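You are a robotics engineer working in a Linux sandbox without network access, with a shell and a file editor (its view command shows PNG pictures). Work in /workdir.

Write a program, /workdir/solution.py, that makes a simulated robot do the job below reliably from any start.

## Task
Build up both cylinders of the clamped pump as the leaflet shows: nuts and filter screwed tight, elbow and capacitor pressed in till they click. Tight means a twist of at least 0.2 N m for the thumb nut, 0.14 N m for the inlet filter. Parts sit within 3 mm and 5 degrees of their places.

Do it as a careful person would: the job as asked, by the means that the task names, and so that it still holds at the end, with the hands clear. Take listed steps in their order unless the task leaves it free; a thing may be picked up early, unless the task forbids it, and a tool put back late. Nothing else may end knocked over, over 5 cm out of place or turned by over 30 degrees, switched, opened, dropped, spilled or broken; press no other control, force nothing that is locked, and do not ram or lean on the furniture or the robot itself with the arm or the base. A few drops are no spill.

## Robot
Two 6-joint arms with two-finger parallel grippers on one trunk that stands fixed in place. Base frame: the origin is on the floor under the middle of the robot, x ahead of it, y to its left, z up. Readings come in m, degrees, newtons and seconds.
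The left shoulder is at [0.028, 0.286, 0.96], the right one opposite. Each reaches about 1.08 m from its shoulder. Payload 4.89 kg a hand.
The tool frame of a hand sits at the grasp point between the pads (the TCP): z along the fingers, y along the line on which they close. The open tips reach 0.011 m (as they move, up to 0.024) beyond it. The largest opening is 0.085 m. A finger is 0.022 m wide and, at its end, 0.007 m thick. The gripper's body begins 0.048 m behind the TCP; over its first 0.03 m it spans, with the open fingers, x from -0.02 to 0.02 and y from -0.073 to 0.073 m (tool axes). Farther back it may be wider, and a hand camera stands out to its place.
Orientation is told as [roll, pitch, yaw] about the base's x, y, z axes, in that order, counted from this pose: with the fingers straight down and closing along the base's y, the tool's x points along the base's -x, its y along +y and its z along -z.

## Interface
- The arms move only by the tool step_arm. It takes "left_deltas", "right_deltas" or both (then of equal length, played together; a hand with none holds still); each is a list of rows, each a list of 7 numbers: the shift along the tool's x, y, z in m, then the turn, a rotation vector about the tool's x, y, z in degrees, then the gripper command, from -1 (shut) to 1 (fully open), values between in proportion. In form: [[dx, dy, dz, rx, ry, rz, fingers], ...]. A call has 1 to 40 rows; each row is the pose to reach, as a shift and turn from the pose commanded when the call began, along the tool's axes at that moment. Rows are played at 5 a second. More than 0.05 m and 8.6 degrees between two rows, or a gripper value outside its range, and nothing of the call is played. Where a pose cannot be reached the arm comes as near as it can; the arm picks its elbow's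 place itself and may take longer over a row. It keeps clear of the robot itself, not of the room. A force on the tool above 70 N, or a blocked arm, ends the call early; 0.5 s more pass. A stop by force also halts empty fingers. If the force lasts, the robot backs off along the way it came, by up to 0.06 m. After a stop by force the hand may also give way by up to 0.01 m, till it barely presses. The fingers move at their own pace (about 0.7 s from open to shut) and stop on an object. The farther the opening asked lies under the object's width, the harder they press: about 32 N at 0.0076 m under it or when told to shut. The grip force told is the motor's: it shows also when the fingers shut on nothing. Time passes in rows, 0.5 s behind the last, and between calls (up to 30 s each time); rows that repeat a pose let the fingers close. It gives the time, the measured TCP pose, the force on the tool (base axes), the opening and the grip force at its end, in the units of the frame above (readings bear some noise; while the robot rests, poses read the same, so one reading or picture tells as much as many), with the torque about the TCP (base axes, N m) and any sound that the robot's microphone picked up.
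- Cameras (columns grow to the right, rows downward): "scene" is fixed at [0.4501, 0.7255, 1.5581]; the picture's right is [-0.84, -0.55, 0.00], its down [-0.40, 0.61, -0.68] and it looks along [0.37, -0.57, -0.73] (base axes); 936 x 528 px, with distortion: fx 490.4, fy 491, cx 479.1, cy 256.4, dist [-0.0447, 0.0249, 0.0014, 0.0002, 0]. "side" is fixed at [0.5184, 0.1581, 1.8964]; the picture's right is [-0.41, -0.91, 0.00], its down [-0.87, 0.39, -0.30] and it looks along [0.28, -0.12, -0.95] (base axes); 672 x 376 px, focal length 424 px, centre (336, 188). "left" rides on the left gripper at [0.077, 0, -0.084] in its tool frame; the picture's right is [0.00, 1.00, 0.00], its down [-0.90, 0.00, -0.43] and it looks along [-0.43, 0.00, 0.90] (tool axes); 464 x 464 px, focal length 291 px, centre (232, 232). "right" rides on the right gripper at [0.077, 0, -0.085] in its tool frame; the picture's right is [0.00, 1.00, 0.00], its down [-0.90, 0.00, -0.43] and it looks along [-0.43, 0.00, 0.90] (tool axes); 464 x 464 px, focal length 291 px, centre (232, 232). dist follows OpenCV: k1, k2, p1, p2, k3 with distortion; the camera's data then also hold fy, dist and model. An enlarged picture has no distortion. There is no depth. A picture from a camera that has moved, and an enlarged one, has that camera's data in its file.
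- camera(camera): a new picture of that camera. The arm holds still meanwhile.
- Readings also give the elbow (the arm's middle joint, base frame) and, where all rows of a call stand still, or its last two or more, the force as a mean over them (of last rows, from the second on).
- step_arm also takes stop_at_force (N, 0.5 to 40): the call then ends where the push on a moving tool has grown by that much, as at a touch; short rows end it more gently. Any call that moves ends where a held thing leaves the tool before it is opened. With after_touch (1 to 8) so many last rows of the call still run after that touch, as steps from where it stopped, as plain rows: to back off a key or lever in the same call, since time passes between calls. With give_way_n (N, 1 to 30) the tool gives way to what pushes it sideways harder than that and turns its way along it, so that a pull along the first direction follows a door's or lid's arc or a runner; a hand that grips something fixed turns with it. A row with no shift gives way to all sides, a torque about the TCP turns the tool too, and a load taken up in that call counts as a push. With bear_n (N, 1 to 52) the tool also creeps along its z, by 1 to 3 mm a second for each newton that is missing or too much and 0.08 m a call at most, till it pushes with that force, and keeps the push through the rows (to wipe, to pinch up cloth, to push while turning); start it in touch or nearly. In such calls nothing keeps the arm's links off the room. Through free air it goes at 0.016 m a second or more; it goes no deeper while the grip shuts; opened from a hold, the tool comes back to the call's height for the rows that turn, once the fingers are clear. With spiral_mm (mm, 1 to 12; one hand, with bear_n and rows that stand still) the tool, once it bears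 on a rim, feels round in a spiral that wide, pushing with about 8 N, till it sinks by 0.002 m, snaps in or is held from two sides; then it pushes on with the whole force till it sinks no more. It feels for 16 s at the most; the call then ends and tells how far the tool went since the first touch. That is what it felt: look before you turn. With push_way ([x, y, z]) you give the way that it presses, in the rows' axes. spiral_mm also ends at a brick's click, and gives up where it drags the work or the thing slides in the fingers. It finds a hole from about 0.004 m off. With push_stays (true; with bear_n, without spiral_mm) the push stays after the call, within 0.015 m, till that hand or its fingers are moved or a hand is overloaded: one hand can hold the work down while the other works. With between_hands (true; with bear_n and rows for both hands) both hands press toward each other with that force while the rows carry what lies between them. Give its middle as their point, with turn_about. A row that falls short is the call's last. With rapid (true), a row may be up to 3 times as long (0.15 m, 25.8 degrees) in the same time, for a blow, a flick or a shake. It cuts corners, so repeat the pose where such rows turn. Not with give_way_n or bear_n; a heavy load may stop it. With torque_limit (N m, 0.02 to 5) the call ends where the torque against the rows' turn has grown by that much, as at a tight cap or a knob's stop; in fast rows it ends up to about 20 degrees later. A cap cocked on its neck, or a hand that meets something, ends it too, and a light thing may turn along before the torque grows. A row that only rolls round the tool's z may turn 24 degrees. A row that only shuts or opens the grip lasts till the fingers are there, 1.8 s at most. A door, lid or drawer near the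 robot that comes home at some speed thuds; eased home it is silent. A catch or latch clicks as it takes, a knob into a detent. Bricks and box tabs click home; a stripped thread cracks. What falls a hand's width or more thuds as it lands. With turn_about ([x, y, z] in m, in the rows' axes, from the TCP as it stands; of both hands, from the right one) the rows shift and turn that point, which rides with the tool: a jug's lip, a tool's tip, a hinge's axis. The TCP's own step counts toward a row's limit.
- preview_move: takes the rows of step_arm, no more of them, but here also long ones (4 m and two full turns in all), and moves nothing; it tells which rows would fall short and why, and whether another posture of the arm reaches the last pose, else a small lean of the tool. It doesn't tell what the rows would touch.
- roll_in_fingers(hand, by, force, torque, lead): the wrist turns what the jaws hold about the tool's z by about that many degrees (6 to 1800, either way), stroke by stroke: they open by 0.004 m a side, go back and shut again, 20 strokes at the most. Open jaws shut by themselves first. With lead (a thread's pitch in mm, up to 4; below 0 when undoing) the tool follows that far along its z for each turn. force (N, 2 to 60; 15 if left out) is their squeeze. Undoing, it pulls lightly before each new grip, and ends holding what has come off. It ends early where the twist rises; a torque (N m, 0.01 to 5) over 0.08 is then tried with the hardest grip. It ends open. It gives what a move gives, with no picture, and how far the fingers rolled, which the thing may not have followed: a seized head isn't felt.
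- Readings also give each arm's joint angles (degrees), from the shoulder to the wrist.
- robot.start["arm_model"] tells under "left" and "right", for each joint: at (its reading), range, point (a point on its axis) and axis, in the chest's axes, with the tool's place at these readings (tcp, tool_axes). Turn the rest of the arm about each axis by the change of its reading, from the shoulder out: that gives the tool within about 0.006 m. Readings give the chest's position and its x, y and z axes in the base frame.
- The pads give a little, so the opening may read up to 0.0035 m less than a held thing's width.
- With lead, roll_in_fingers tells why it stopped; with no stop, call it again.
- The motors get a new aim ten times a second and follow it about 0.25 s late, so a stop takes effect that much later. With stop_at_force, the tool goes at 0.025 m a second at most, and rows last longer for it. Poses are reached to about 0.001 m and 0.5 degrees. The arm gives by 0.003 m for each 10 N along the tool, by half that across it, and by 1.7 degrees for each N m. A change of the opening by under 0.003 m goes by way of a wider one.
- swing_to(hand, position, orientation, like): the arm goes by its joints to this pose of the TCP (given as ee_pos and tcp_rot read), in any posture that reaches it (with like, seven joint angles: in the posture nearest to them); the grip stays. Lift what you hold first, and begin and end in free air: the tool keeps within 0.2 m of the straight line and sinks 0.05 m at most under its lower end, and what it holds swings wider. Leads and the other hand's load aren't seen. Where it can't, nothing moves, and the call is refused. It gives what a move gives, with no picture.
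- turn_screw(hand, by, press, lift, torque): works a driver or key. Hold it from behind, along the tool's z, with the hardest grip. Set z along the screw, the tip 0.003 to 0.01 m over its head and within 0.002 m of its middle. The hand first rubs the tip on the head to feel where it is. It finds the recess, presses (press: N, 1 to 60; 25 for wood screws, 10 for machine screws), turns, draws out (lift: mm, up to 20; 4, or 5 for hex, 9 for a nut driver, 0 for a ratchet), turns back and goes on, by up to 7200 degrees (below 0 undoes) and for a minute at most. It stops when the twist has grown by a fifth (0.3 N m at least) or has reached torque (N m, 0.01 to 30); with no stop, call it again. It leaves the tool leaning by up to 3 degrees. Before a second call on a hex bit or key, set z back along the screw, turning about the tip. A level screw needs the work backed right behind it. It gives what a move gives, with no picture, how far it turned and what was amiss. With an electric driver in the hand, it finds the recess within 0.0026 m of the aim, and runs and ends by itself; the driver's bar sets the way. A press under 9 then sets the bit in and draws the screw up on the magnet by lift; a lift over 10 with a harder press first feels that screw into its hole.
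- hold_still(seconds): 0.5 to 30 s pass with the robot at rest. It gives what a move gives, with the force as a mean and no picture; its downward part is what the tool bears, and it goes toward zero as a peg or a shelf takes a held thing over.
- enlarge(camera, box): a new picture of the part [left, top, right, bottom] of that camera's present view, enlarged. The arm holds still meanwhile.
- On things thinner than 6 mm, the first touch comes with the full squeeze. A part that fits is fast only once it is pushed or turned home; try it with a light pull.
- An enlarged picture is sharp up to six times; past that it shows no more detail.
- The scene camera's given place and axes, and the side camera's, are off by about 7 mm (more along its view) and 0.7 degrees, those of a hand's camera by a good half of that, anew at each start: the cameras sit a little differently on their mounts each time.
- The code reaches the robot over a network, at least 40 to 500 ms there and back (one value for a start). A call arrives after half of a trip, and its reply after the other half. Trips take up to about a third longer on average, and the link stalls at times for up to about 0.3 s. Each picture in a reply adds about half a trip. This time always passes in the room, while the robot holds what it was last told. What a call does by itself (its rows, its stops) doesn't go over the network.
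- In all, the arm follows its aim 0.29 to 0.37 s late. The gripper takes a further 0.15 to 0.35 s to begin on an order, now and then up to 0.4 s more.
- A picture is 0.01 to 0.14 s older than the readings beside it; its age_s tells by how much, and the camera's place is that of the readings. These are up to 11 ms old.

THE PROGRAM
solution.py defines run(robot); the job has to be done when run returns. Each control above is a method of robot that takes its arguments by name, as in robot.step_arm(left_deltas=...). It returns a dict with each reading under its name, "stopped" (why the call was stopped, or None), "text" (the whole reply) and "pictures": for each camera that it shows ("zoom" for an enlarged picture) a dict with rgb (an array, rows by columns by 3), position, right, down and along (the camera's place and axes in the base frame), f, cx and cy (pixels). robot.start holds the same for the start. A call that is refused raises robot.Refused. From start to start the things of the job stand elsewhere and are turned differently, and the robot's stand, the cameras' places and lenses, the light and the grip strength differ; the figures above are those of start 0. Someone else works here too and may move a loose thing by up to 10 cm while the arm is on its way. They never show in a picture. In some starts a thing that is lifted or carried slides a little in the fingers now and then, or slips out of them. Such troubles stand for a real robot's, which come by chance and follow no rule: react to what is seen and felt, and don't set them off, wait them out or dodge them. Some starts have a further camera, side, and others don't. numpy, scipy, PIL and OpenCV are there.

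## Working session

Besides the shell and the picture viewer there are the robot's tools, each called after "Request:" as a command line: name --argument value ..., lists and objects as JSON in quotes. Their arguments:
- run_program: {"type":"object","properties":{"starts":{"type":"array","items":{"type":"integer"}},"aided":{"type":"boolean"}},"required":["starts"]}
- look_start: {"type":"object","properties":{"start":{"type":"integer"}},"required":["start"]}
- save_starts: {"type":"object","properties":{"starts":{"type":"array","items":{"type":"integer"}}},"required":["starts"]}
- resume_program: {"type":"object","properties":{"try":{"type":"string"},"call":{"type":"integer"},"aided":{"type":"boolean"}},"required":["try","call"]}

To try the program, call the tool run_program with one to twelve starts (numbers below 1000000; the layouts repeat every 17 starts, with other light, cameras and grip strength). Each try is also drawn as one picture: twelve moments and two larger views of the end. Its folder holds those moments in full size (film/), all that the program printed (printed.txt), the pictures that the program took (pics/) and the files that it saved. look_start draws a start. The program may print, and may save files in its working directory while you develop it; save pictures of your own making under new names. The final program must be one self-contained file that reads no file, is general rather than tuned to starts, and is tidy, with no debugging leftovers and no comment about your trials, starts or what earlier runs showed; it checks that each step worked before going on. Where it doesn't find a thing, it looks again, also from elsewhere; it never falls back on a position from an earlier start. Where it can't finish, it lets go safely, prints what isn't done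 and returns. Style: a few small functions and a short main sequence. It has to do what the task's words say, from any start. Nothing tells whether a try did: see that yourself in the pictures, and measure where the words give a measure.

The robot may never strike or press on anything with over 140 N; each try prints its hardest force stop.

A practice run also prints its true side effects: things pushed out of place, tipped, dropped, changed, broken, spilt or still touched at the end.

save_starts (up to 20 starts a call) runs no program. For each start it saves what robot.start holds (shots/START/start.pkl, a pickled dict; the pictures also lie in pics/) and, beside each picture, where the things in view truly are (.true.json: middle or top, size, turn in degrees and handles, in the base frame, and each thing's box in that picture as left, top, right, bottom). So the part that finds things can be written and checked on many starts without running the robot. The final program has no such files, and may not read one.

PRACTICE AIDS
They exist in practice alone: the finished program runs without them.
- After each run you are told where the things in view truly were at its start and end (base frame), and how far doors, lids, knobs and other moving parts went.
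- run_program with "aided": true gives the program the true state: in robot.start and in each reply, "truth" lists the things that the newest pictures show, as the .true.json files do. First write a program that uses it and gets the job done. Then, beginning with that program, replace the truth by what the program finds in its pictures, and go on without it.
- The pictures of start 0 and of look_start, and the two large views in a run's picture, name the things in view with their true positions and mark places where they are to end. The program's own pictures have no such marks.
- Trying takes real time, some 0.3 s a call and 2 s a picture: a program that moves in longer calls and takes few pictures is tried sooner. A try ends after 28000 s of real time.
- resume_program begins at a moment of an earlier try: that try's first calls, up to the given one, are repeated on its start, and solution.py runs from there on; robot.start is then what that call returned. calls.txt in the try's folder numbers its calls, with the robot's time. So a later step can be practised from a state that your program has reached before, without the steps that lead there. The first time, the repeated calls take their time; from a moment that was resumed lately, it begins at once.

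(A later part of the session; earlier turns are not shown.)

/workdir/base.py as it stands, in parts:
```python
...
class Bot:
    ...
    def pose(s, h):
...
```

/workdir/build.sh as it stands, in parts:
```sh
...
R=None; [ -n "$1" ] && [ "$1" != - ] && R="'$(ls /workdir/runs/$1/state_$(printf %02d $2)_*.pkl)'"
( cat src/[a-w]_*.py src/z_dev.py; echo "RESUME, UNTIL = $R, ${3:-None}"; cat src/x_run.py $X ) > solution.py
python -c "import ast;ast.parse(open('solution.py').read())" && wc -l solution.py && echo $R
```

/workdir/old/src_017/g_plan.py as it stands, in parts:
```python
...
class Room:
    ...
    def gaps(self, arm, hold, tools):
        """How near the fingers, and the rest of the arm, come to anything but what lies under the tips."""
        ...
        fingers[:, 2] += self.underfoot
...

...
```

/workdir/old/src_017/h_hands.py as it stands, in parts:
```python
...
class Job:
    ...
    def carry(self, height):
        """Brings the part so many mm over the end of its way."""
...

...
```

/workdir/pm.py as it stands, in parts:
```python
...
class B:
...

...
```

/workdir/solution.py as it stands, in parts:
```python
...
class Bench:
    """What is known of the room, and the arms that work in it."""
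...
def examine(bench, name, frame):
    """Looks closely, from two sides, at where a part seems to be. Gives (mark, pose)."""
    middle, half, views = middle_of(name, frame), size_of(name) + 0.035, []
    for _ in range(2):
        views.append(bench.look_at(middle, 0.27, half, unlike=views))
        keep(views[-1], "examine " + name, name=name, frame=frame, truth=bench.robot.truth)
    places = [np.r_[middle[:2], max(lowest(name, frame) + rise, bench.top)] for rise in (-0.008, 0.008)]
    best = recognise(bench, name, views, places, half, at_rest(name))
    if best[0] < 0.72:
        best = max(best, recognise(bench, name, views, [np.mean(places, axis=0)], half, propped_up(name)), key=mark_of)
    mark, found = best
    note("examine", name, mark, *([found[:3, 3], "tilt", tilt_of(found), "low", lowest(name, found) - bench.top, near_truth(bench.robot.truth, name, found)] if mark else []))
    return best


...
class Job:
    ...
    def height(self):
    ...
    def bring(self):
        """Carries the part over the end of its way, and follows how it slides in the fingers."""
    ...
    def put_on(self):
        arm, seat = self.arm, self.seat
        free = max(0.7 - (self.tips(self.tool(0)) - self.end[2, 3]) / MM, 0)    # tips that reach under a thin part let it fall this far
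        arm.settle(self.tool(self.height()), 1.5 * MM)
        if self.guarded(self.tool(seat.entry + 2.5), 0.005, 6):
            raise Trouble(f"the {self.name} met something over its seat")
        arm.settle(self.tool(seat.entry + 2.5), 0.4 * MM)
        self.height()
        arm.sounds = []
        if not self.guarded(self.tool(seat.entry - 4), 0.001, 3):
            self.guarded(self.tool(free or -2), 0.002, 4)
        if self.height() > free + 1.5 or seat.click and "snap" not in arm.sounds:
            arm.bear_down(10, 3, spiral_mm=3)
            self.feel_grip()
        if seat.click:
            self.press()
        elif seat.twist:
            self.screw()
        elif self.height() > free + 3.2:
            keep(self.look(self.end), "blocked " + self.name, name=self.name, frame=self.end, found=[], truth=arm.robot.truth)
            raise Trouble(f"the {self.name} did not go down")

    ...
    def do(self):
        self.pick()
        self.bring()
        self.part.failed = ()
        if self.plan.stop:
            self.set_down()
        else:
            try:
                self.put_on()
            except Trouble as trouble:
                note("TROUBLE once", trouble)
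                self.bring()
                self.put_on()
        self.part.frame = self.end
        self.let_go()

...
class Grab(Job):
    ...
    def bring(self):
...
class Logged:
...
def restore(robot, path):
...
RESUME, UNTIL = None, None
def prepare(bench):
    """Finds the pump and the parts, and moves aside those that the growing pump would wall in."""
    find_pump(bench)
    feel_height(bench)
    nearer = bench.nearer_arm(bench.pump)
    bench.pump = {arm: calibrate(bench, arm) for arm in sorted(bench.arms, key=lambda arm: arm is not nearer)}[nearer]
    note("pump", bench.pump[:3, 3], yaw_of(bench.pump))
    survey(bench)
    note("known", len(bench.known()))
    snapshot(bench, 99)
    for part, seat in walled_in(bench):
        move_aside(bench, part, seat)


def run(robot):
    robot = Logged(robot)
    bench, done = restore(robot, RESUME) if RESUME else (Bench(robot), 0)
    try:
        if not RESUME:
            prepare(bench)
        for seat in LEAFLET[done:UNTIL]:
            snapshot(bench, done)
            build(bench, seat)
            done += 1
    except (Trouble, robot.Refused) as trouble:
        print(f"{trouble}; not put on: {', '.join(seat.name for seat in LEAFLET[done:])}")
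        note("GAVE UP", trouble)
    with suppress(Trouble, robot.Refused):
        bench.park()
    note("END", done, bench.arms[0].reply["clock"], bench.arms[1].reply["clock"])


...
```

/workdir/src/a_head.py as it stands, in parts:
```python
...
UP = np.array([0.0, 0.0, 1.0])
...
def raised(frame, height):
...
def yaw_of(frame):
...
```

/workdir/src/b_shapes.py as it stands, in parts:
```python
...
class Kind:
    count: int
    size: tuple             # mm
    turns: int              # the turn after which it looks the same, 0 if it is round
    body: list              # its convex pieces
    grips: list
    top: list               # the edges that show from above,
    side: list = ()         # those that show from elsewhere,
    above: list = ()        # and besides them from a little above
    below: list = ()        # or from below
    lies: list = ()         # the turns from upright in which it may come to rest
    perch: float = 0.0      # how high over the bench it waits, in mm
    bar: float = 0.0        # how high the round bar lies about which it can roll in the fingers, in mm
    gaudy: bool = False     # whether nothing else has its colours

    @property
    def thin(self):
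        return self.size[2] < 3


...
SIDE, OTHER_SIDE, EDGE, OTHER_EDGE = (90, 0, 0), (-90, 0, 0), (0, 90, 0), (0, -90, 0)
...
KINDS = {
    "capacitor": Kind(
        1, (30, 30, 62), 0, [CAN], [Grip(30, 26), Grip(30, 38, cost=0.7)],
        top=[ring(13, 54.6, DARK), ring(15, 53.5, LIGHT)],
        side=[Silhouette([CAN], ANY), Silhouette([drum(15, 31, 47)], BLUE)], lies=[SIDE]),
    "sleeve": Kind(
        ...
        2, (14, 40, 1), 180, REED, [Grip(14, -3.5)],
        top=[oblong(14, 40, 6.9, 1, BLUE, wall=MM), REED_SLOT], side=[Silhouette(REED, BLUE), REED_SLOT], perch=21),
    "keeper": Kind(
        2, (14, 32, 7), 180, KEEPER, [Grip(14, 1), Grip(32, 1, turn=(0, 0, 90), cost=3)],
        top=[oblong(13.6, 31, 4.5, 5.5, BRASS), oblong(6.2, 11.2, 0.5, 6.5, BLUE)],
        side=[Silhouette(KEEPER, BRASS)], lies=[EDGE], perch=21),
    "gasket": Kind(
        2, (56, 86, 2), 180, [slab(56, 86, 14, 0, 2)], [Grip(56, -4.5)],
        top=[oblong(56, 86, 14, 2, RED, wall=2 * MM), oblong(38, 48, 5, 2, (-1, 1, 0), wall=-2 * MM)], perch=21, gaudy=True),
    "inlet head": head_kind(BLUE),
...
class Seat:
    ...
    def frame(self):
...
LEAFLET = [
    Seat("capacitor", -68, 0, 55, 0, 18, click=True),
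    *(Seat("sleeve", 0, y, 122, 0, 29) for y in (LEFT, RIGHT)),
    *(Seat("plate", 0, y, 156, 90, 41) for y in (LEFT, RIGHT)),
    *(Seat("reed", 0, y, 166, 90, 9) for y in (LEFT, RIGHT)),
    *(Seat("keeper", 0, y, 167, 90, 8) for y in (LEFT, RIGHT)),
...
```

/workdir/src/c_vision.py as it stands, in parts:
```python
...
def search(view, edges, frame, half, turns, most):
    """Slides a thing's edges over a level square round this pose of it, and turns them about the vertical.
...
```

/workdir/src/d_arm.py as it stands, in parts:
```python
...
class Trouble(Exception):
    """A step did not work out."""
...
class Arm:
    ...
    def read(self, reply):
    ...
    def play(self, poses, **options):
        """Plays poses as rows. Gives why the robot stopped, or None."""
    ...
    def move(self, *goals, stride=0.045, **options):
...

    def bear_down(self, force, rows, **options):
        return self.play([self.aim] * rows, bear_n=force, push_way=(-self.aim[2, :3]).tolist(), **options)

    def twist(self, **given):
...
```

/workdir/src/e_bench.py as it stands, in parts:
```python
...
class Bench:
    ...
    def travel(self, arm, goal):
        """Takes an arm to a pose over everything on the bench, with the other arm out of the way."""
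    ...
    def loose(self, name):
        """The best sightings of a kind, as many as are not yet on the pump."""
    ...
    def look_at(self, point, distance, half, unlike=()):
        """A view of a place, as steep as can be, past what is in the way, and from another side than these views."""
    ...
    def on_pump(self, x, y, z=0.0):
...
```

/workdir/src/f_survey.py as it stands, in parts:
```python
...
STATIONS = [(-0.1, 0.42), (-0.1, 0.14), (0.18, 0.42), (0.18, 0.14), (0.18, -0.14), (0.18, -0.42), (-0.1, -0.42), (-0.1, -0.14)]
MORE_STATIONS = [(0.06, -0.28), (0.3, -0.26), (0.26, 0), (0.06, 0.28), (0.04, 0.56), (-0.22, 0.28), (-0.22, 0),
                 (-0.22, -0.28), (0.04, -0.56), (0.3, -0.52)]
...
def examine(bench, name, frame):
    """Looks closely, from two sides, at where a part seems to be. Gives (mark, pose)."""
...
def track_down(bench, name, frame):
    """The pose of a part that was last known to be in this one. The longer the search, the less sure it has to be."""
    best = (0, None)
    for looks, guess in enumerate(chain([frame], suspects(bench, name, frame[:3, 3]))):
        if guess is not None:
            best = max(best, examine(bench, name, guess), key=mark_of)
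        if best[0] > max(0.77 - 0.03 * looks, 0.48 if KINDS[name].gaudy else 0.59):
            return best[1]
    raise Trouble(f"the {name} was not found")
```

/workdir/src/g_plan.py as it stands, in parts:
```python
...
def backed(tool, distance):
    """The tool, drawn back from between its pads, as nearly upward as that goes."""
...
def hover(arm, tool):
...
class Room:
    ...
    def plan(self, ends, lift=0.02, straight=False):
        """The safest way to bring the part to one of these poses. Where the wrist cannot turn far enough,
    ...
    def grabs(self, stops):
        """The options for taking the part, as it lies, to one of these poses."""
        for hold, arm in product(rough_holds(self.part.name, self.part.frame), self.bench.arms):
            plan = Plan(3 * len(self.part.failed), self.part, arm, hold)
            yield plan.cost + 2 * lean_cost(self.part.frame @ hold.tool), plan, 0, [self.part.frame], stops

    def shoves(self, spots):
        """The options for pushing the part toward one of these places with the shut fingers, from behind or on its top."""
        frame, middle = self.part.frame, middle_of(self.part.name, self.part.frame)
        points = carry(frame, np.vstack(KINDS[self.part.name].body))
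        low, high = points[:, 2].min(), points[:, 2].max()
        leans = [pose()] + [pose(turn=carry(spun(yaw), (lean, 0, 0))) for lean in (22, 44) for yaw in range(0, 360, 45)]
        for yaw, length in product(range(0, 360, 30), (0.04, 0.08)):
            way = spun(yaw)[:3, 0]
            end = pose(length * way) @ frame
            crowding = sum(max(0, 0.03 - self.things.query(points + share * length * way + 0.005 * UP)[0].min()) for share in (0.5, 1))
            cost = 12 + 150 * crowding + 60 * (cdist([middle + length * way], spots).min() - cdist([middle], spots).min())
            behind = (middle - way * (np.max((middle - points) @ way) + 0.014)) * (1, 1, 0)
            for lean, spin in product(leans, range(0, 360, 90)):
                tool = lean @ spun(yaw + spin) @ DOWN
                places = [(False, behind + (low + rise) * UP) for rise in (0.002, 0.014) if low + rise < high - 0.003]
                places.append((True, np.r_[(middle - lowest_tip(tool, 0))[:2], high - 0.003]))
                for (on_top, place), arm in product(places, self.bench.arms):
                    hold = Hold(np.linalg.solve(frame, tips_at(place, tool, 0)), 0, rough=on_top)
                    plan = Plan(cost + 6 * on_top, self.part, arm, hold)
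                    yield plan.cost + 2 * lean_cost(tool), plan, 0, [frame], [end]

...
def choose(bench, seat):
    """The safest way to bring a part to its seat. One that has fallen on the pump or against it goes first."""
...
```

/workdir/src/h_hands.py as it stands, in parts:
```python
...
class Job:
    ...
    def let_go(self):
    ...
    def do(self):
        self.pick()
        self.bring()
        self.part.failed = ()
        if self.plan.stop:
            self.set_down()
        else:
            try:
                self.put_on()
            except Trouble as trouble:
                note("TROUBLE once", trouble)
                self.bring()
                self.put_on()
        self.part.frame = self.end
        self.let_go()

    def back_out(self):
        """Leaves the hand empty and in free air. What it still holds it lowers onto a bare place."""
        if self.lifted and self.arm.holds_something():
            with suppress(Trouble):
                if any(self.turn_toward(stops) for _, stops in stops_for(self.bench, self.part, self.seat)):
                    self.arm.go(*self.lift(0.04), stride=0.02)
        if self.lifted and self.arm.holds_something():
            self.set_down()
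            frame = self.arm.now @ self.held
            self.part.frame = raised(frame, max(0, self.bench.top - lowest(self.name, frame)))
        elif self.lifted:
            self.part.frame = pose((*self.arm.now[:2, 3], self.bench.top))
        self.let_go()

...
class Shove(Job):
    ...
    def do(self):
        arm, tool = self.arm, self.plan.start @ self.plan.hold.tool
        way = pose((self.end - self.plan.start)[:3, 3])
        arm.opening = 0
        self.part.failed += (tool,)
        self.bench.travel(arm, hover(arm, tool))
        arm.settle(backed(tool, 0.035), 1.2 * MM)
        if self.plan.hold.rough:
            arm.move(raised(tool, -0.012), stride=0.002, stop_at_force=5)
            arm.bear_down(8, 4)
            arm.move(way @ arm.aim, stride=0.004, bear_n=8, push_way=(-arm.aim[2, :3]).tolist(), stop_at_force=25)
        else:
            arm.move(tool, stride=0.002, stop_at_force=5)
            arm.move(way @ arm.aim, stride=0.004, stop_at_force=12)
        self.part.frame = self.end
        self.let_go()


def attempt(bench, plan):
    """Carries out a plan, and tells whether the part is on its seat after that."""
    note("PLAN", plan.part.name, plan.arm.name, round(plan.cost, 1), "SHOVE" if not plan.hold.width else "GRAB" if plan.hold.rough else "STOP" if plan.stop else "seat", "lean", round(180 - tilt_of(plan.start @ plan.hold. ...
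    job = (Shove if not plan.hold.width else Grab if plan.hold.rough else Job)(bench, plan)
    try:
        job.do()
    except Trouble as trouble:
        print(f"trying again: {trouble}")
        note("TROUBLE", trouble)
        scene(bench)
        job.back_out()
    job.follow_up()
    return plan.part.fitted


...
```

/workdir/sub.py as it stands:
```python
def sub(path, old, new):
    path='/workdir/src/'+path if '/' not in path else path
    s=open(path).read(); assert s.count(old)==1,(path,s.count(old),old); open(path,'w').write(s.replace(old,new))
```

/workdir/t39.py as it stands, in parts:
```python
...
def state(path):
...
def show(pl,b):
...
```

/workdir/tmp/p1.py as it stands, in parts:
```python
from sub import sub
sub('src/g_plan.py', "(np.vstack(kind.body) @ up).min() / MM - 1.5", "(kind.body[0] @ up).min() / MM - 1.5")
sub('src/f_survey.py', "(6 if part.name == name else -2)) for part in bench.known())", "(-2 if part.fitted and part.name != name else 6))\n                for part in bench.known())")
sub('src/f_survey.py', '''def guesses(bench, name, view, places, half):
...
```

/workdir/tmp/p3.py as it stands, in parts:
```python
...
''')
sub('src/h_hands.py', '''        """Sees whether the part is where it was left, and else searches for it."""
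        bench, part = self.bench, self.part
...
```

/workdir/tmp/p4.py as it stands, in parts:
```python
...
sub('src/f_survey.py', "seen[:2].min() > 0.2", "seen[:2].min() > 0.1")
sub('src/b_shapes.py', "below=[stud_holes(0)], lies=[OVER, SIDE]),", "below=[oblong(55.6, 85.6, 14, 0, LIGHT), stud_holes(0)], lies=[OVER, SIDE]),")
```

```bash
cd /workdir && for r in 032_start74 032_start69 032_start73; do echo == $r; for n in $(grep -n "^# PLAN reed.*SHOVE" runs/$r/log.txt | head -3 | cut -d: -f1); do sed -n "$n,+14p" runs/$r/log.txt | sed -E 's/\| (torque|finger_gap|grasp_force|joint angles|(left|right) joints allow)[^|]*//g' | grep -A1 -E "PLAN|bear_n|stop_at" | grep -v '^--' | cut -c1-330; done; done | head -70
```

```text
== 032_start74
# PLAN reed left 21.0 SHOVE lean 0 0 [0.639, 0.494, 0.885] tilt 0 0 422.8
[227] step_arm {'left_deltas': '6 rows, last [-0.0044, -0.0005, 0.0089, -1.5997, 14.9916, -11.7415, -1.0]'}
[230] step_arm {'left_deltas': '21 rows, last [-0.0001, -0.0007, 0.0413, -0.0, -0.0, -0.0, -1.0]', 'stop_at_force': 5}
    clock: 435.8 | ee_pos: [0.639, 0.4932, 0.9109] | tcp_rot: [-0.2, 0.0, 59.8] | wrist_force: [-0.1, -0.2, 0.9] | stopped in row 19 (left hand): the force on the tool changed by as much as was asked; the commanded pose now lies on the row's line, as far along as the tool got
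[231] step_arm {'left_deltas': '4 rows, last [-0.0, -0.0, -0.0, 0.0, -0.0, -0.0, -1.0]', 'bear_n': 8, 'push_way': [-1.8110258453314498e-32, 1.6641483665590284e-32, 1.0]}
    clock: 437.3 | ee_pos: [0.6389, 0.4933, 0.9108] | tcp_rot: [-0.4, -0.1, 59.7] | wrist_force: [0.1, -2.0, 8.8] | mean force: [0.83, -1.25, 7.22] 
[232] step_arm {'left_deltas': '20 rows, last [0.0004, 0.08, -0.0006, -0.0, 0.0, 0.0, -1.0]', 'bear_n': 8, 'push_way': [0.0017453283658983095, 0.006981249664896758, 0.9999741076557991], 'stop_at_force': 25}
    clock: 439.0 | ee_pos: [0.632, 0.4972, 0.9114] | tcp_rot: [-2.0, -0.3, 59.7] | wrist_force: [2.6, -3.0, 0.7] | stopped in row 6 (left hand): the force on the tool changed by as much as was asked; the commanded pose now lies on the row's line, as far along as the tool got
# PLAN reed left 20.3 SHOVE lean 22 22 [0.633, 0.497, 0.886] tilt 3 3 473.9
[252] step_arm {'left_deltas': '8 rows, last [0.0006, -0.0154, 0.097, -11.9755, 5.8666, 39.3227, -1.0]'}
[254] step_arm {'left_deltas': '21 rows, last [0.0047, -0.0034, 0.0401, 0.0, 0.0, 0.0, -1.0]', 'stop_at_force': 5}
    clock: 489.7 | ee_pos: [0.6359, 0.489, 0.9111] | tcp_rot: [21.6, -5.6, -31.0] | wrist_force: [-0.2, -0.2, 1.3] | stopped in row 20 (left hand): the force on the tool changed by as much as was asked; the commanded pose now lies on the row's line, as far along as the tool got
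[255] step_arm {'left_deltas': '4 rows, last [-0.0, 0.0, -0.0, -0.0, -0.0, -0.0, -1.0]', 'bear_n': 8, 'push_way': [0.09695532079676863, -0.36184218327768003, 0.9271838545671712]}
    clock: 491.3 | ee_pos: [0.6359, 0.4888, 0.9101] | tcp_rot: [21.8, -5.6, -31.0] | wrist_force: [-0.2, 1.4, 9.0] | mean force: [-0.56, 0.1, 6.4] 
[256] step_arm {'left_deltas': '21 rows, last [0.0796, 0.0016, -0.0078, 0.0, 0.0, -0.0, -1.0]', 'bear_n': 8, 'push_way': [0.09758289975914947, -0.36959544541154044, 0.924054535406672], 'stop_at_force': 25}
    clock: 493.1 | ee_pos: [0.6281, 0.493, 0.9113] | tcp_rot: [21.8, -6.9, -31.5] | wrist_force: [2.1, -1.3, 0.7] | stopped in row 7 (left hand): the force on the tool changed by as much as was asked; the commanded pose now lies on the row's line, as far along as the tool got
# PLAN reed left 20.3 SHOVE lean 22 22 [0.629, 0.497, 0.887] tilt 0 0 526.0
[276] step_arm {'left_deltas': '11 rows, last [0.0393, 0.0574, 0.0713, 28.3858, -17.4087, -50.8373, -1.0]'}
[279] step_arm {'left_deltas': '21 rows, last [0.015, 0.0009, 0.0379, -0.0, 0.0, -0.0, -1.0]', 'stop_at_force': 5}
    clock: 542.4 | ee_pos: [0.6342, 0.4954, 0.9133] | tcp_rot: [-6.0, -21.3, 60.9] | wrist_force: [0.0, -0.4, 1.8] | stopped in row 20 (left hand): the force on the tool changed by as much as was asked; the commanded pose now lies on the row's line, as far along as the tool got
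[280] step_arm {'left_deltas': '4 rows, last [0.0, 0.0, 0.0, -0.0, -0.0, 0.0, -1.0]', 'bear_n': 8, 'push_way': [0.3618421832776797, 0.09695532079676891, 0.9271838545671715]}
    clock: 543.9 | ee_pos: [0.6346, 0.4955, 0.9126] | tcp_rot: [-6.1, -21.4, 61.0] | wrist_force: [-0.1, 0.5, 8.7] | mean force: [-0.64, -0.41, 6.27] 
[281] step_arm {'left_deltas': '21 rows, last [-0.0013, 0.0796, -0.008, -0.0, 0.0, -0.0, -1.0]', 'bear_n': 8, 'push_way': [0.36487678433761966, 0.09893778163483052, 0.9257841258180097], 'stop_at_force': 25}
    clock: 545.8 | ee_pos: [0.6242, 0.5034, 0.914] | tcp_rot: [-7.9, -21.7, 61.5] | wrist_force: [2.7, 4.6, 2.6] | stopped in row 7 (left hand): the force on the tool changed by as much as was asked; the commanded pose now lies on the row's line, as far along as the tool got
== 032_start69
# PLAN reed left 20.3 SHOVE lean 22 22 [0.753, 0.35, 0.886] tilt 0 0 408.3
[214] step_arm {'left_deltas': '7 rows, last [-0.0013, -0.0004, 0.0094, 2.2301, -21.9068, 11.9983, -1.0]'}
[217] step_arm {'left_deltas': '21 rows, last [0.0145, -0.0005, 0.038, 0.0, 0.0, -0.0, -1.0]', 'stop_at_force': 5}
    clock: 422.0 | ee_pos: [0.7537, 0.3484, 0.9134] | tcp_rot: [0.3, -21.9, 0.2] | wrist_force: [0.3, 0.1, 1.2] | stopped in row 20 (left hand): the force on the tool changed by as much as was asked; the commanded pose now lies on the row's line, as far along as the tool got
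[218] step_arm {'left_deltas': '4 rows, last [-0.0, 0.0, -0.0, -0.0, 0.0, 0.0, -1.0]', 'bear_n': 8, 'push_way': [0.3746065934149617, 7.674919863284016e-17, 0.9271838545671715]}
    clock: 423.6 | ee_pos: [0.7536, 0.3486, 0.913] | tcp_rot: [0.3, -22.1, 0.2] | wrist_force: [-1.3, -0.4, 7.6] | mean force: [-0.16, -0.91, 6.19] 
[219] step_arm {'left_deltas': '21 rows, last [-0.0003, 0.08, 0.0005, 0.0, 0.0, 0.0, -1.0]', 'bear_n': 8, 'push_way': [0.3762242631393657, -0.004851270400019643, 0.9265159302466134], 'stop_at_force': 25}
    clock: 428.7 | ee_pos: [0.7543, 0.4287, 0.8899] | tcp_rot: [0.1, -22.1, 0.1] | wrist_force: [0.4, -0.9, -0.5] 
# PLAN reed left 20.7 SHOVE lean 22 22 [0.753, 0.358, 0.886] tilt 0 0 469.1
[239] step_arm {'left_deltas': '9 rows, last [0.007, 0.0136, 0.1001, 15.5677, 23.1654, -38.7638, -1.0]'}
[242] step_arm {'left_deltas': '21 rows, last [-0.0079, 0.003, 0.0409, -0.0, -0.0, -0.0, -1.0]', 'stop_at_force': 5}
    clock: 485.4 | ee_pos: [0.7449, 0.3583, 0.9136] | tcp_rot: [-19.3, 10.7, 27.9] | wrist_force: [1.6, -2.0, 1.1] | stopped in row 19 (left hand): the force on the tool changed by as much as was asked; the commanded pose now lies on the row's line, as far along as the tool got
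[243] step_arm {'left_deltas': '4 rows, last [0.0, -0.0, -0.0, 0.0, 0.0, 0.0, -1.0]', 'bear_n': 8, 'push_way': [-0.18730329670748097, 0.3244188263225053, 0.9271838545671715]}
    clock: 487.0 | ee_pos: [0.7448, 0.3585, 0.9137] | tcp_rot: [-19.4, 10.5, 27.8] | wrist_force: [2.3, -3.4, 8.5] | mean force: [2.03, -2.88, 7.62] 
[244] step_arm {'left_deltas': '20 rows, last [0.003, 0.0756, -0.026, -0.0, -0.0, -0.0, -1.0]', 'bear_n': 8, 'push_way': [-0.18223552549214747, 0.32659906302664926, 0.9274283073524962], 'stop_at_force': 25}
    clock: 488.5 | ee_pos: [0.7442, 0.359, 0.9141] | tcp_rot: [-21.1, 10.1, 27.2] | wrist_force: [2.6, -5.8, 2.7] | stopped in row 4 (left hand): the force on the tool changed by as much as was asked; the commanded pose now lies on the row's line, as far along as the tool got
# PLAN reed left 21.5 SHOVE lean 22 22 [0.753, 0.358, 0.887] tilt 0 0 583.5
[282] step_arm {'left_deltas': '9 rows, last [0.0012, -0.0077, 0.1016, -3.2424, -1.1546, 54.7219, -1.0]'}
[285] step_arm {'left_deltas': '21 rows, last [0.0076, -0.0032, 0.0395, 0.0, 0.0, -0.0, -1.0]', 'stop_at_force': 5}
    clock: 600.4 | ee_pos: [0.7531, 0.3505, 0.9117] | tcp_rot: [19.4, -10.7, -61.8] | wrist_force: [-0.4, 0.0, 1.1] | stopped in row 21 (left hand): the force on the tool changed by as much as was asked; the commanded pose now lies on the row's line, as far along as the tool got
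[286] step_arm {'left_deltas': '4 rows, last [0.0, 0.0, -0.0, -0.0, 0.0, 0.0, -1.0]', 'bear_n': 8, 'push_way': [0.18730329670748103, -0.32441882632250524, 0.9271838545671715]}
    clock: 602.1 | ee_pos: [0.753, 0.3504, 0.9113] | tcp_rot: [19.6, -10.7, -61.8] | wrist_force: [-0.1, -1.0, 7.4] | mean force: [-0.69, -0.55, 6.52] 
[287] step_arm {'left_deltas': '21 rows, last [0.0786, 0.0026, -0.0148, 0.0, 0.0, -0.0, -1.0]', 'bear_n': 8, 'push_way': [0.1856666153855771, -0.3296190050572437, 0.9256777081880804], 'stop_at_force': 25}
    clock: 604.2 | ee_pos: [0.7476, 0.3605, 0.9117] | tcp_rot: [19.9, -11.9, -62.3] | wrist_force: [1.3, -1.9, 1.7] | stopped in row 8 (left hand): the force on the tool changed by as much as was asked; the commanded pose now lies on the row's line, as far along as the tool got
== 032_start73
# PLAN reed right 20.4 SHOVE lean 0 0 [0.796, -0.051, 0.886] tilt 0 0 551.6
[266] step_arm {'right_deltas': '7 rows, last [0.0001, 0.0008, 0.0118, 0.0158, -0.0483, -36.0494, -1.0]'}
[268] step_arm {'right_deltas': '21 rows, last [0.0004, -0.0, 0.0407, 0.0, -0.0, 0.0, -1.0]', 'stop_at_force': 5}
    clock: 564.5 | ee_pos: [0.7968, -0.0511, 0.9111] | tcp_rot: [0.0, 0.0, 29.8] | wrist_force: [0.0, -0.1, 1.5] | stopped in row 20 (right hand): the force on the tool changed by as much as was asked; the commanded pose now lies on the row's line, as far along as the tool got
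[269] step_arm {'right_deltas': '4 rows, last [-0.0, 0.0, -0.0, -0.0, 0.0, -0.0, -1.0]', 'bear_n': 8, 'push_way': [-1.3017993504648239e-33, -5.0731886821150774e-34, 1.0]}
    clock: 566.3 | ee_pos: [0.7968, -0.0511, 0.9109] | tcp_rot: [0.0, -0.1, 29.8] | wrist_force: [-2.0, -0.7, 9.4] | mean force: [-1.21, -0.29, 7.3] 
[270] step_arm {'right_deltas': '21 rows, last [0.08, -0.0003, -0.0001, 0.0, 0.0, 0.0, -1.0]', 'bear_n': 8, 'push_way': [0.001745328365898309, 5.421010862427522e-20, 0.9999984769132877], 'stop_at_force': 25}
    clock: 571.4 | ee_pos: [0.7275, -0.0916, 0.8818] | tcp_rot: [0.0, -0.1, 29.8] | wrist_force: [0.0, -0.2, 0.3] 
# PLAN reed left 22.3 SHOVE lean 22 22 [0.708, -0.029, 0.73] tilt 0 0 378.6
[315] step_arm {'right_deltas': '19 rows, last [0.3294, -0.3459, -0.4717, 9.4549, 29.0327, 34.898, -0.4824]'}
[319] step_arm {'left_deltas': '21 rows, last [-0.0033, -0.0039, 0.04, 0.0, -0.0, -0.0, -1.0]', 'stop_at_force': 5}
    clock: 676.4 | ee_pos: [0.6993, -0.025, 0.7552] | tcp_rot: [21.3, 5.6, -58.8] | wrist_force: [-0.3, -0.1, 2.2] | stopped in row 21 (left hand): the force on the tool changed by as much as was asked; the commanded pose now lies on the row's line, as far along as the tool got
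[320] step_arm {'left_deltas': '4 rows, last [0.0, 0.0, -0.0, 0.0, -0.0, 0.0, -1.0]', 'bear_n': 8, 'push_way': [-0.09695532079676832, -0.3618421832776802, 0.9271838545671715]}
    clock: 678.1 | ee_pos: [0.6985, -0.025, 0.7546] | tcp_rot: [21.5, 5.5, -58.8] | wrist_force: [-1.8, 1.7, 7.5] | mean force: [-0.89, 1.02, 6.23] 
[321] step_arm {'left_deltas': '21 rows, last [0.0017, -0.0745, -0.0292, 0.0, -0.0, -0.0, -1.0]', 'bear_n': 8, 'push_way': [-0.09584575252022398, -0.36481392777827293, 0.926134110063343], 'stop_at_force': 25}
    clock: 683.2 | ee_pos: [0.6328, -0.0635, 0.7445] | tcp_rot: [22.1, 5.3, -58.5] | wrist_force: [6.5, 5.1, 9.1] 
```

```bash
cd /workdir && cat > st2.py <<'EOF'
import glob,re,numpy as np
n=0;plans=0
for f in sorted(glob.glob('runs/02[2-9]*/log.txt')+glob.glob('runs/03*/log.txt')):
    pump=None;last='';drop=False
    for l in open(f):
        if l.startswith('# pump'): pump=np.array(eval(re.search(r'\[.*?\]',l)[0]))
        if l.startswith('# PLAN'): plan=l[7:40]; drop=False; plans+=1; start=np.array(eval(re.search(r'\[.*?\]',l)[0])); t0=None
        if l.startswith('# DROP'): drop=True
        if l.startswith('['): last=l
        if 'left the tool' in l and l.startswith('    ') and not drop:
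            p=np.array(eval(re.search(r'ee_pos: (\[.*?\])',l)[1])); n+=1
            print(f[5:16],plan[:26].ljust(26),'up %3d moved %3d'%((p[2]-start[2])*1e3,np.linalg.norm((p-start)[:2])*1e3),'pump',None if pump is None else round(np.linalg.norm((p-pump)[:2])*1e3),'guard' if 'stop_at' in last else '')
print(n,plans)
EOF
python st2.py
```

```text
024_start10 reed left 5.2 STOP lean 0  up   4 moved 424 pump None 
024_start10 gasket left 5.3 STOP lean  up   4 moved 396 pump None guard
025_start1/ pipe left 0.9 seat lean 12 up 122 moved 203 pump 329 
025_start1/ pipe left 8.3 seat lean 25 up  24 moved  43 pump 208 guard
025_start1/ pipe right 8.7 seat lean 2 up  24 moved  46 pump 211 
025_start4/ plate right 0.6 seat lean  up  54 moved   2 pump 326 guard
026_start11 nut right 0.4 seat lean 0  up 191 moved  31 pump 166 
026_start6/ gasket left 0.5 seat lean  up 195 moved  81 pump 171 
026_start6/ gasket left 0.6 seat lean  up  21 moved   2 pump 228 guard
026_start6/ gasket left 0.8 seat lean  up  22 moved   6 pump 224 guard
026_start6/ inlet head left 5.9 seat l up 200 moved 452 pump 69 
027_start17 plate right 0.5 seat lean  up  54 moved   1 pump 254 guard
027_start17 elbow right 0.8 seat lean  up 254 moved 153 pump 105 
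027_start22 plate right 0.8 seat lean  up 233 moved 389 pump 78 
028_start22 plate right 5.6 seat lean  up  51 moved   7 pump None guard
028_start22 plate right 0.6 seat lean  up  63 moved   0 pump None guard
030_start40 keeper left 0.3 seat lean  up 149 moved  61 pump 173 
030_start40 nut left 0.7 seat lean 0 0 up  69 moved   2 pump 124 guard
030_start40 nut left 0.7 seat lean 0 0 up 136 moved 179 pump 208 
030_start46 plate right 0.6 seat lean  up 137 moved  41 pump 200 
030_start46 elbow right 6.7 seat lean  up  61 moved  35 pump 352 guard
030_start46 elbow right 6.6 seat lean  up 185 moved 319 pump 186 
030_start47 keeper right 0.2 seat lean up 119 moved  59 pump 192 
030_start47 outlet head right 0.5 seat up  61 moved   0 pump 491 guard
030_start49 keeper left 0.5 seat lean  up 112 moved  68 pump 201 
030_start49 nut right 0.4 seat lean 0  up 187 moved  28 pump 160 
031_start53 plate right 0.6 seat lean  up 233 moved 402 pump 53 
031_start55 capacitor right 0.5 seat l up 114 moved  20 pump 205 
031_start55 plate right 20.5 STOP lean up  57 moved   8 pump 270 
031_start55 outlet head right 1.1 seat up  67 moved   0 pump 453 
031_start55 outlet head right 1.1 seat up  68 moved 203 pump 253 
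031_start55 filter left 0.5 seat lean  up  89 moved   1 pump 585 guard
032_start69 reed left 21.1 GRAB lean 3 up  31 moved  12 pump 64 guard
032_start70 reed right 4.7 seat lean 1 up  48 moved   5 pump 54 guard
34 881
```

```bash
cd /workdir && grep -m3 -i "roll" runs/030_start39/calls.txt | cut -c1-300; tail -3 runs/030_start39/calls.txt | cut -c1-300; grep -h "^# turns" runs/030*/log.txt | awk '{print $4}' | sort | uniq -c; cat > ed2.py <<'EOF'
from sub import sub
s=open('src/b_shapes.py').read()
s=s.replace("    gaudy: bool = False     # whether nothing else has its colours\n","    least: float = 0.59     # the mark under which a sighting may be of something else\n").replace("gaudy=True","least=0.48")
open('src/b_shapes.py','w').write(s)
sub('src/b_shapes.py',"REED_SLOT], perch=21),","REED_SLOT],\n        perch=21, least=0.7),")
sub('src/b_shapes.py',"lies=[EDGE], perch=21),","lies=[EDGE], perch=21, least=0.65),")
sub('src/f_survey.py',"0.48 if KINDS[name].gaudy else 0.59","KINDS[name].least")
sub('src/g_plan.py','''            crowding = sum(max(0, 0.03 - self.things.query(points + share * length * way + 0.005 * UP)[0].min()) for share in (0.5, 1))
            cost = 12 + 150 * crowding + 60 * (cdist([middle + length * way], spots).min() - cdist([middle], spots).min())
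''','''            gaps = self.things.query(np.linspace(points, points + length * way, round(length / 0.005) + 1)[1:] + 0.005 * UP)[0]
            crowding = np.maximum(0, 0.03 - gaps[[len(gaps) // 2, -1]].min(axis=1)).sum()
            gain = cdist([middle], spots).min() - cdist([middle + length * way], spots).min()
            cost = 12 + 150 * crowding + 15 * np.mean(gaps < 0.004, axis=1).sum() - 60 * gain
''')
s=open('src/h_hands.py').read()
i=s.index("        arm, tool = self.arm, self.plan.start @ self.plan.hold.tool\n"); j=s.index("        self.part.frame = self.end\n        self.let_go()\n\n\ndef attempt")
s=s[:i]+'''        arm, tool, on_top = self.arm, self.plan.start @ self.plan.hold.tool, self.plan.hold.rough
        arm.opening = 0
        self.part.failed += (tool,)
        self.bench.travel(arm, hover(arm, tool))
        arm.move(backed(tool, 0.035), raised(tool, -0.012 * on_top), stride=0.003, stop_at_force=5)
        if (arm.now - tool)[2, 3] > 0.02:
            raise Trouble(f"the hand met something on its way to the {self.name}")
        way = pose((self.end - self.plan.start)[:3, 3])
        if on_top:
            arm.bear_down(8, 4)
            arm.move(way @ arm.aim, stride=0.004, stop_at_force=25, bear_n=8, push_way=arm.downward())
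        else:
            arm.move(way @ arm.aim, stride=0.004, stop_at_force=12)
'''+s[j:]
open('src/h_hands.py','w').write(s)
sub('src/d_arm.py','''    def bear_down(self, force, rows, **options):
        return self.play([self.aim] * rows, bear_n=force, push_way=(-self.aim[2, :3]).tolist(), **options)
''','''    def downward(self):
        return (-self.aim[2, :3]).tolist()

    def bear_down(self, force, rows, **options):
        return self.play([self.aim] * rows, bear_n=force, push_way=self.downward(), **options)
''')
EOF
PYTHONPATH=. python ed2.py && cat > t52.py <<'EOF'
from t39 import *
for run,st,d in (('031_start51',55,5),('032_start74',55,5),('032_start69',55,5),('031_start52',56,6),('031_start52',60,10)):
    b,_=state(glob.glob(f'runs/{run}/state_{st}_*')[0])
    for p in b.parts: p.failed=(pose(),)*5
    print(run,LEAFLET[d].name,[(carry(np.linalg.inv(b.pump),p.frame[:3,3])*1e3).round() for p in b.loose(LEAFLET[d].name)])
    t=time.time()
    try:
        pl=choose(b,LEAFLET[d]); print(show(pl,b),pl.hold.rough,time.time()-t)
    except Trouble as e: print(e,time.time()-t)
EOF
OMP_NUM_THREADS=1 python t52.py
```

```text
428 888.2 s roll_in_fingers
429 953.8 s roll_in_fingers
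430 991.8 s roll_in_fingers
638 1994.1 s step_arm
639 1994.2 s enlarge
640 1997.8 s step_arm
     89 0.0
      1 0.18
      1 0.19
      8 0.196
      1 0.21
      1 0.23
      2 0.25
      1 0.26
      2 0.27
     26 0.28
031_start51 reed [array([  98., -286.,   21.]), array([ 10.,  50., 165.])]
GRAB right c21.8 lean 15->15 w14 from [ 10.  50. 165.] to [-17. 230.   0.] tilt 0->0 tip [ 10.  50. 165.] True 0.7421977519989014
032_start74 reed [array([  28., -311.,   21.]), array([  8.,  57., 166.])]
GRAB left c20.9 lean 0->0 w14 from [  8.  57. 166.] to [ 55. 551.   0.] tilt 1->1 tip [  8.  57. 162.] True 0.6560409069061279
032_start69 reed [array([  98., -290.,   21.]), array([ 10.,  57., 166.])]
GRAB left c21.8 lean 0->0 w14 from [ 10.  57. 166.] to [-164.  386.    0.] tilt 0->0 tip [ 10.  57. 162.] True 0.6138386726379395
031_start52 reed [array([ 30., 134.,   1.])]
SHOVE left c21.1 lean 44->44 w0 from [ 30. 134.   1.] to [-39. 174.   1.] tilt 0->0 tip [ 21. 131.   8.] True 1.1260170936584473
031_start52 gasket [array([  10., -147.,   11.])]
SHOVE right c19.2 lean 21->21 w0 from [  10. -147.   11.] to [ -30. -216.   11.] tilt 0->0 tip [   9. -135.   15.] True 0.6980576515197754
```

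```bash
cd /workdir && sed -i 's/plan = Plan(3 \* len(self.part.failed)/plan = Plan(4 * len(self.part.failed)/' src/g_plan.py && OMP_NUM_THREADS=1 python t52.py && cat > strip.py <<'EOF'
"""Builds the final solution.py: src without the dev lines."""
import glob,re,ast
text=''
for f in sorted(glob.glob('src/[a-x]_*.py')):
    text+=open(f).read().strip('\n')+'\n\n\n'
lines=[l for l in text.split('\n') if not re.match(r'\s*(note|keep|scene|snapshot)\(',l) and not l.rstrip().endswith('# dev') and l.strip()!='self.height()']
text='\n'.join(lines).rstrip('\n')+'\n'
for a,b in (('    robot = Logged(robot)\n',''),('restore(robot, RESUME) if RESUME else (Bench(robot), 0)','Bench(robot), 0'),
            ('        if not RESUME:\n            prepare(bench)','        prepare(bench)'),('LEAFLET[done:UNTIL]','LEAFLET'),
            ('    mark, found = best\n',''),('            except Trouble as trouble:\n                self.bring()','            except Trouble:\n                self.bring()')):
    assert text.count(a)==1,a
    text=text.replace(a,b)
ast.parse(text)
assert not re.search(r'truth|RESUME|\bnote\(|\bkeep\(|open\(f|pickle',text)
open('solution.py','w').write(text)
print(text.count('\n'),'lines; longest',max(map(len,lines)))
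EOF
python strip.py && python -m pyflakes solution.py 2>&1 | head; tail -32 solution.py; awk 'length>130' solution.py | wc -l
```

```text
031_start51 reed [array([  98., -286.,   21.]), array([ 10.,  50., 165.])]
SHOVE left c25.4 lean 21->21 w0 from [ 10.  50. 165.] to [ 90.  50. 165.] tilt 0->0 tip [ 20.  50. 167.] True 1.198944330215454
032_start74 reed [array([  28., -311.,   21.]), array([  8.,  57., 166.])]
GRAB left c25.9 lean 0->0 w14 from [  8.  57. 166.] to [ 55. 551.   0.] tilt 1->1 tip [  8.  57. 162.] True 0.6786680221557617
032_start69 reed [array([  98., -290.,   21.]), array([ 10.,  57., 166.])]
GRAB left c26.8 lean 0->0 w14 from [ 10.  57. 166.] to [-164.  386.    0.] tilt 0->0 tip [ 10.  57. 162.] True 0.6339426040649414
031_start52 reed [array([ 30., 134.,   1.])]
SHOVE left c21.1 lean 44->44 w0 from [ 30. 134.   1.] to [-39. 174.   1.] tilt 0->0 tip [ 21. 131.   8.] True 1.178361177444458
031_start52 gasket [array([  10., -147.,   11.])]
SHOVE right c19.2 lean 21->21 w0 from [  10. -147.   11.] to [ -30. -216.   11.] tilt 0->0 tip [   9. -135.   15.] True 0.720073938369751
1759 lines; longest 138
python3.13: No module named pyflakes
            return


def build(bench, seat):
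    if not bench.loose(seat.name):
        bench.parts.append(Part(seat.name, track_down(bench, seat.name, bench.pump), SURE))
    if not any(attempt(bench, choose(bench, seat)) for _ in range(15)):
        raise Trouble(f"the {seat.name} did not go on")


def prepare(bench):
    """Finds the pump and the parts, and moves aside those that the growing pump would wall in."""
    find_pump(bench)
    feel_height(bench)
    nearer = bench.nearer_arm(bench.pump)
    bench.pump = {arm: calibrate(bench, arm) for arm in sorted(bench.arms, key=lambda arm: arm is not nearer)}[nearer]
    survey(bench)
    for part, seat in walled_in(bench):
        move_aside(bench, part, seat)


def run(robot):
    bench, done = Bench(robot), 0
    try:
        prepare(bench)
        for seat in LEAFLET:
            build(bench, seat)
            done += 1
    except (Trouble, robot.Refused) as trouble:
        print(f"{trouble}; not put on: {', '.join(seat.name for seat in LEAFLET[done:])}")
    with suppress(Trouble, robot.Refused):
        bench.park()
10
```

```bash
cd /workdir && cat > t54.py <<'EOF'
from t39 import *
seen=set()
for f in sorted(glob.glob('runs/0*/state_99_*'))[::-1]:
    k=int(f.split('start')[1].split('/')[0])%17
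    if k in seen: continue
    seen.add(k)
    try: b,_=state(f)
    except Exception as e: print(k,'old',e); continue
    b.travel=lambda *a:None
    for a in b.arms: a.look=lambda *a:None
    bad=[]
    for x,y in STATIONS+MORE_STATIONS:
        try: b.look_at(b.on_pump(x,y),0.47,0.21)
        except Trouble: bad.append((x,y))
    for x,y in product((0.07,-0.08),(0.07,-0.07)):
        try: b.look_at(b.on_pump(x,y,0.03),0.3,0.11)
        except Trouble: bad.append((x,y))
    print(k,b.pump[:2,3],round(yaw_of(b.pump)),bad)
EOF
OMP_NUM_THREADS=1 python t54.py
```

```text
6 [0.66 0.45] 45 []
5 [ 0.79 -0.1 ] 0 []
2 [ 0.79 -0.25] 0 []
1 [0.74 0.3 ] 0 []
16 [ 0.74 -0.2 ] 0 []
10 [ 0.79 -0.05] 0 []
7 [0.79 0.15] 0 []
4 [ 0.79 -0.05] 0 []
3 [ 0.79 -0.05] 0 []
0 [ 0.79 -0.  ] 0 []
15 [ 0.79 -0.15] 0 []
14 [ 0.79 -0.15] 0 []
13 [ 0.74 -0.4 ] 0 []
12 [ 0.79 -0.05] 0 []
9 [ 0.69 -0.35] 0 []
8 [ 0.74 -0.1 ] 0 []
11 [ 0.74 -0.1 ] 0 []
```

```bash
cd /workdir && cat > ed3.py <<'EOF'
from sub import sub
sub('src/f_survey.py','''            best = max(best, examine(bench, name, guess), key=mark_of)
''','''            with suppress(Trouble):
                best = max(best, examine(bench, name, guess), key=mark_of)
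''')
sub('src/h_hands.py','''        job.do()
    except Trouble as trouble:''','''        job.do()
    except (Trouble, bench.robot.Refused) as trouble:''')
EOF
PYTHONPATH=. python ed3.py && python strip.py && python - <<'EOF'
import ast,builtins
src=open('/workdir/solution.py').read(); t=ast.parse(src)
g={}; exec(compile(src,'s','exec'),g:={'__name__':'__main__'})
stores={n.id for n in ast.walk(t) if isinstance(n,ast.Name) and isinstance(n.ctx,ast.Store)}|{a.arg for n in ast.walk(t) if isinstance(n,ast.arguments) for a in n.args+n.kwonlyargs+[x for x in (n.vararg,n.kwarg) if x]}
loads={n.id for n in ast.walk(t) if isinstance(n,ast.Name) and isinstance(n.ctx,ast.Load)}
attrs={n.attr for n in ast.walk(t) if isinstance(n,ast.Attribute)}
print('undefined',loads-stores-set(g)-set(dir(builtins)))
print('unused',[k for k in g if k not in loads and not k.startswith('__')], stores-loads-attrs)
print('unused methods',[n.name for n in ast.walk(t) if isinstance(n,ast.FunctionDef) and n.name not in loads|attrs])
EOF
cp solution.py old/final_033.py; cp -r src old/src_033
```

```text
1760 lines; longest 138
undefined {'misses', 'likeliest', 'solved', 'trouble', 'tried'}
unused [] {'_'}
unused methods ['__init__', '__init__', '__init__', '__init__', '__init__']
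```

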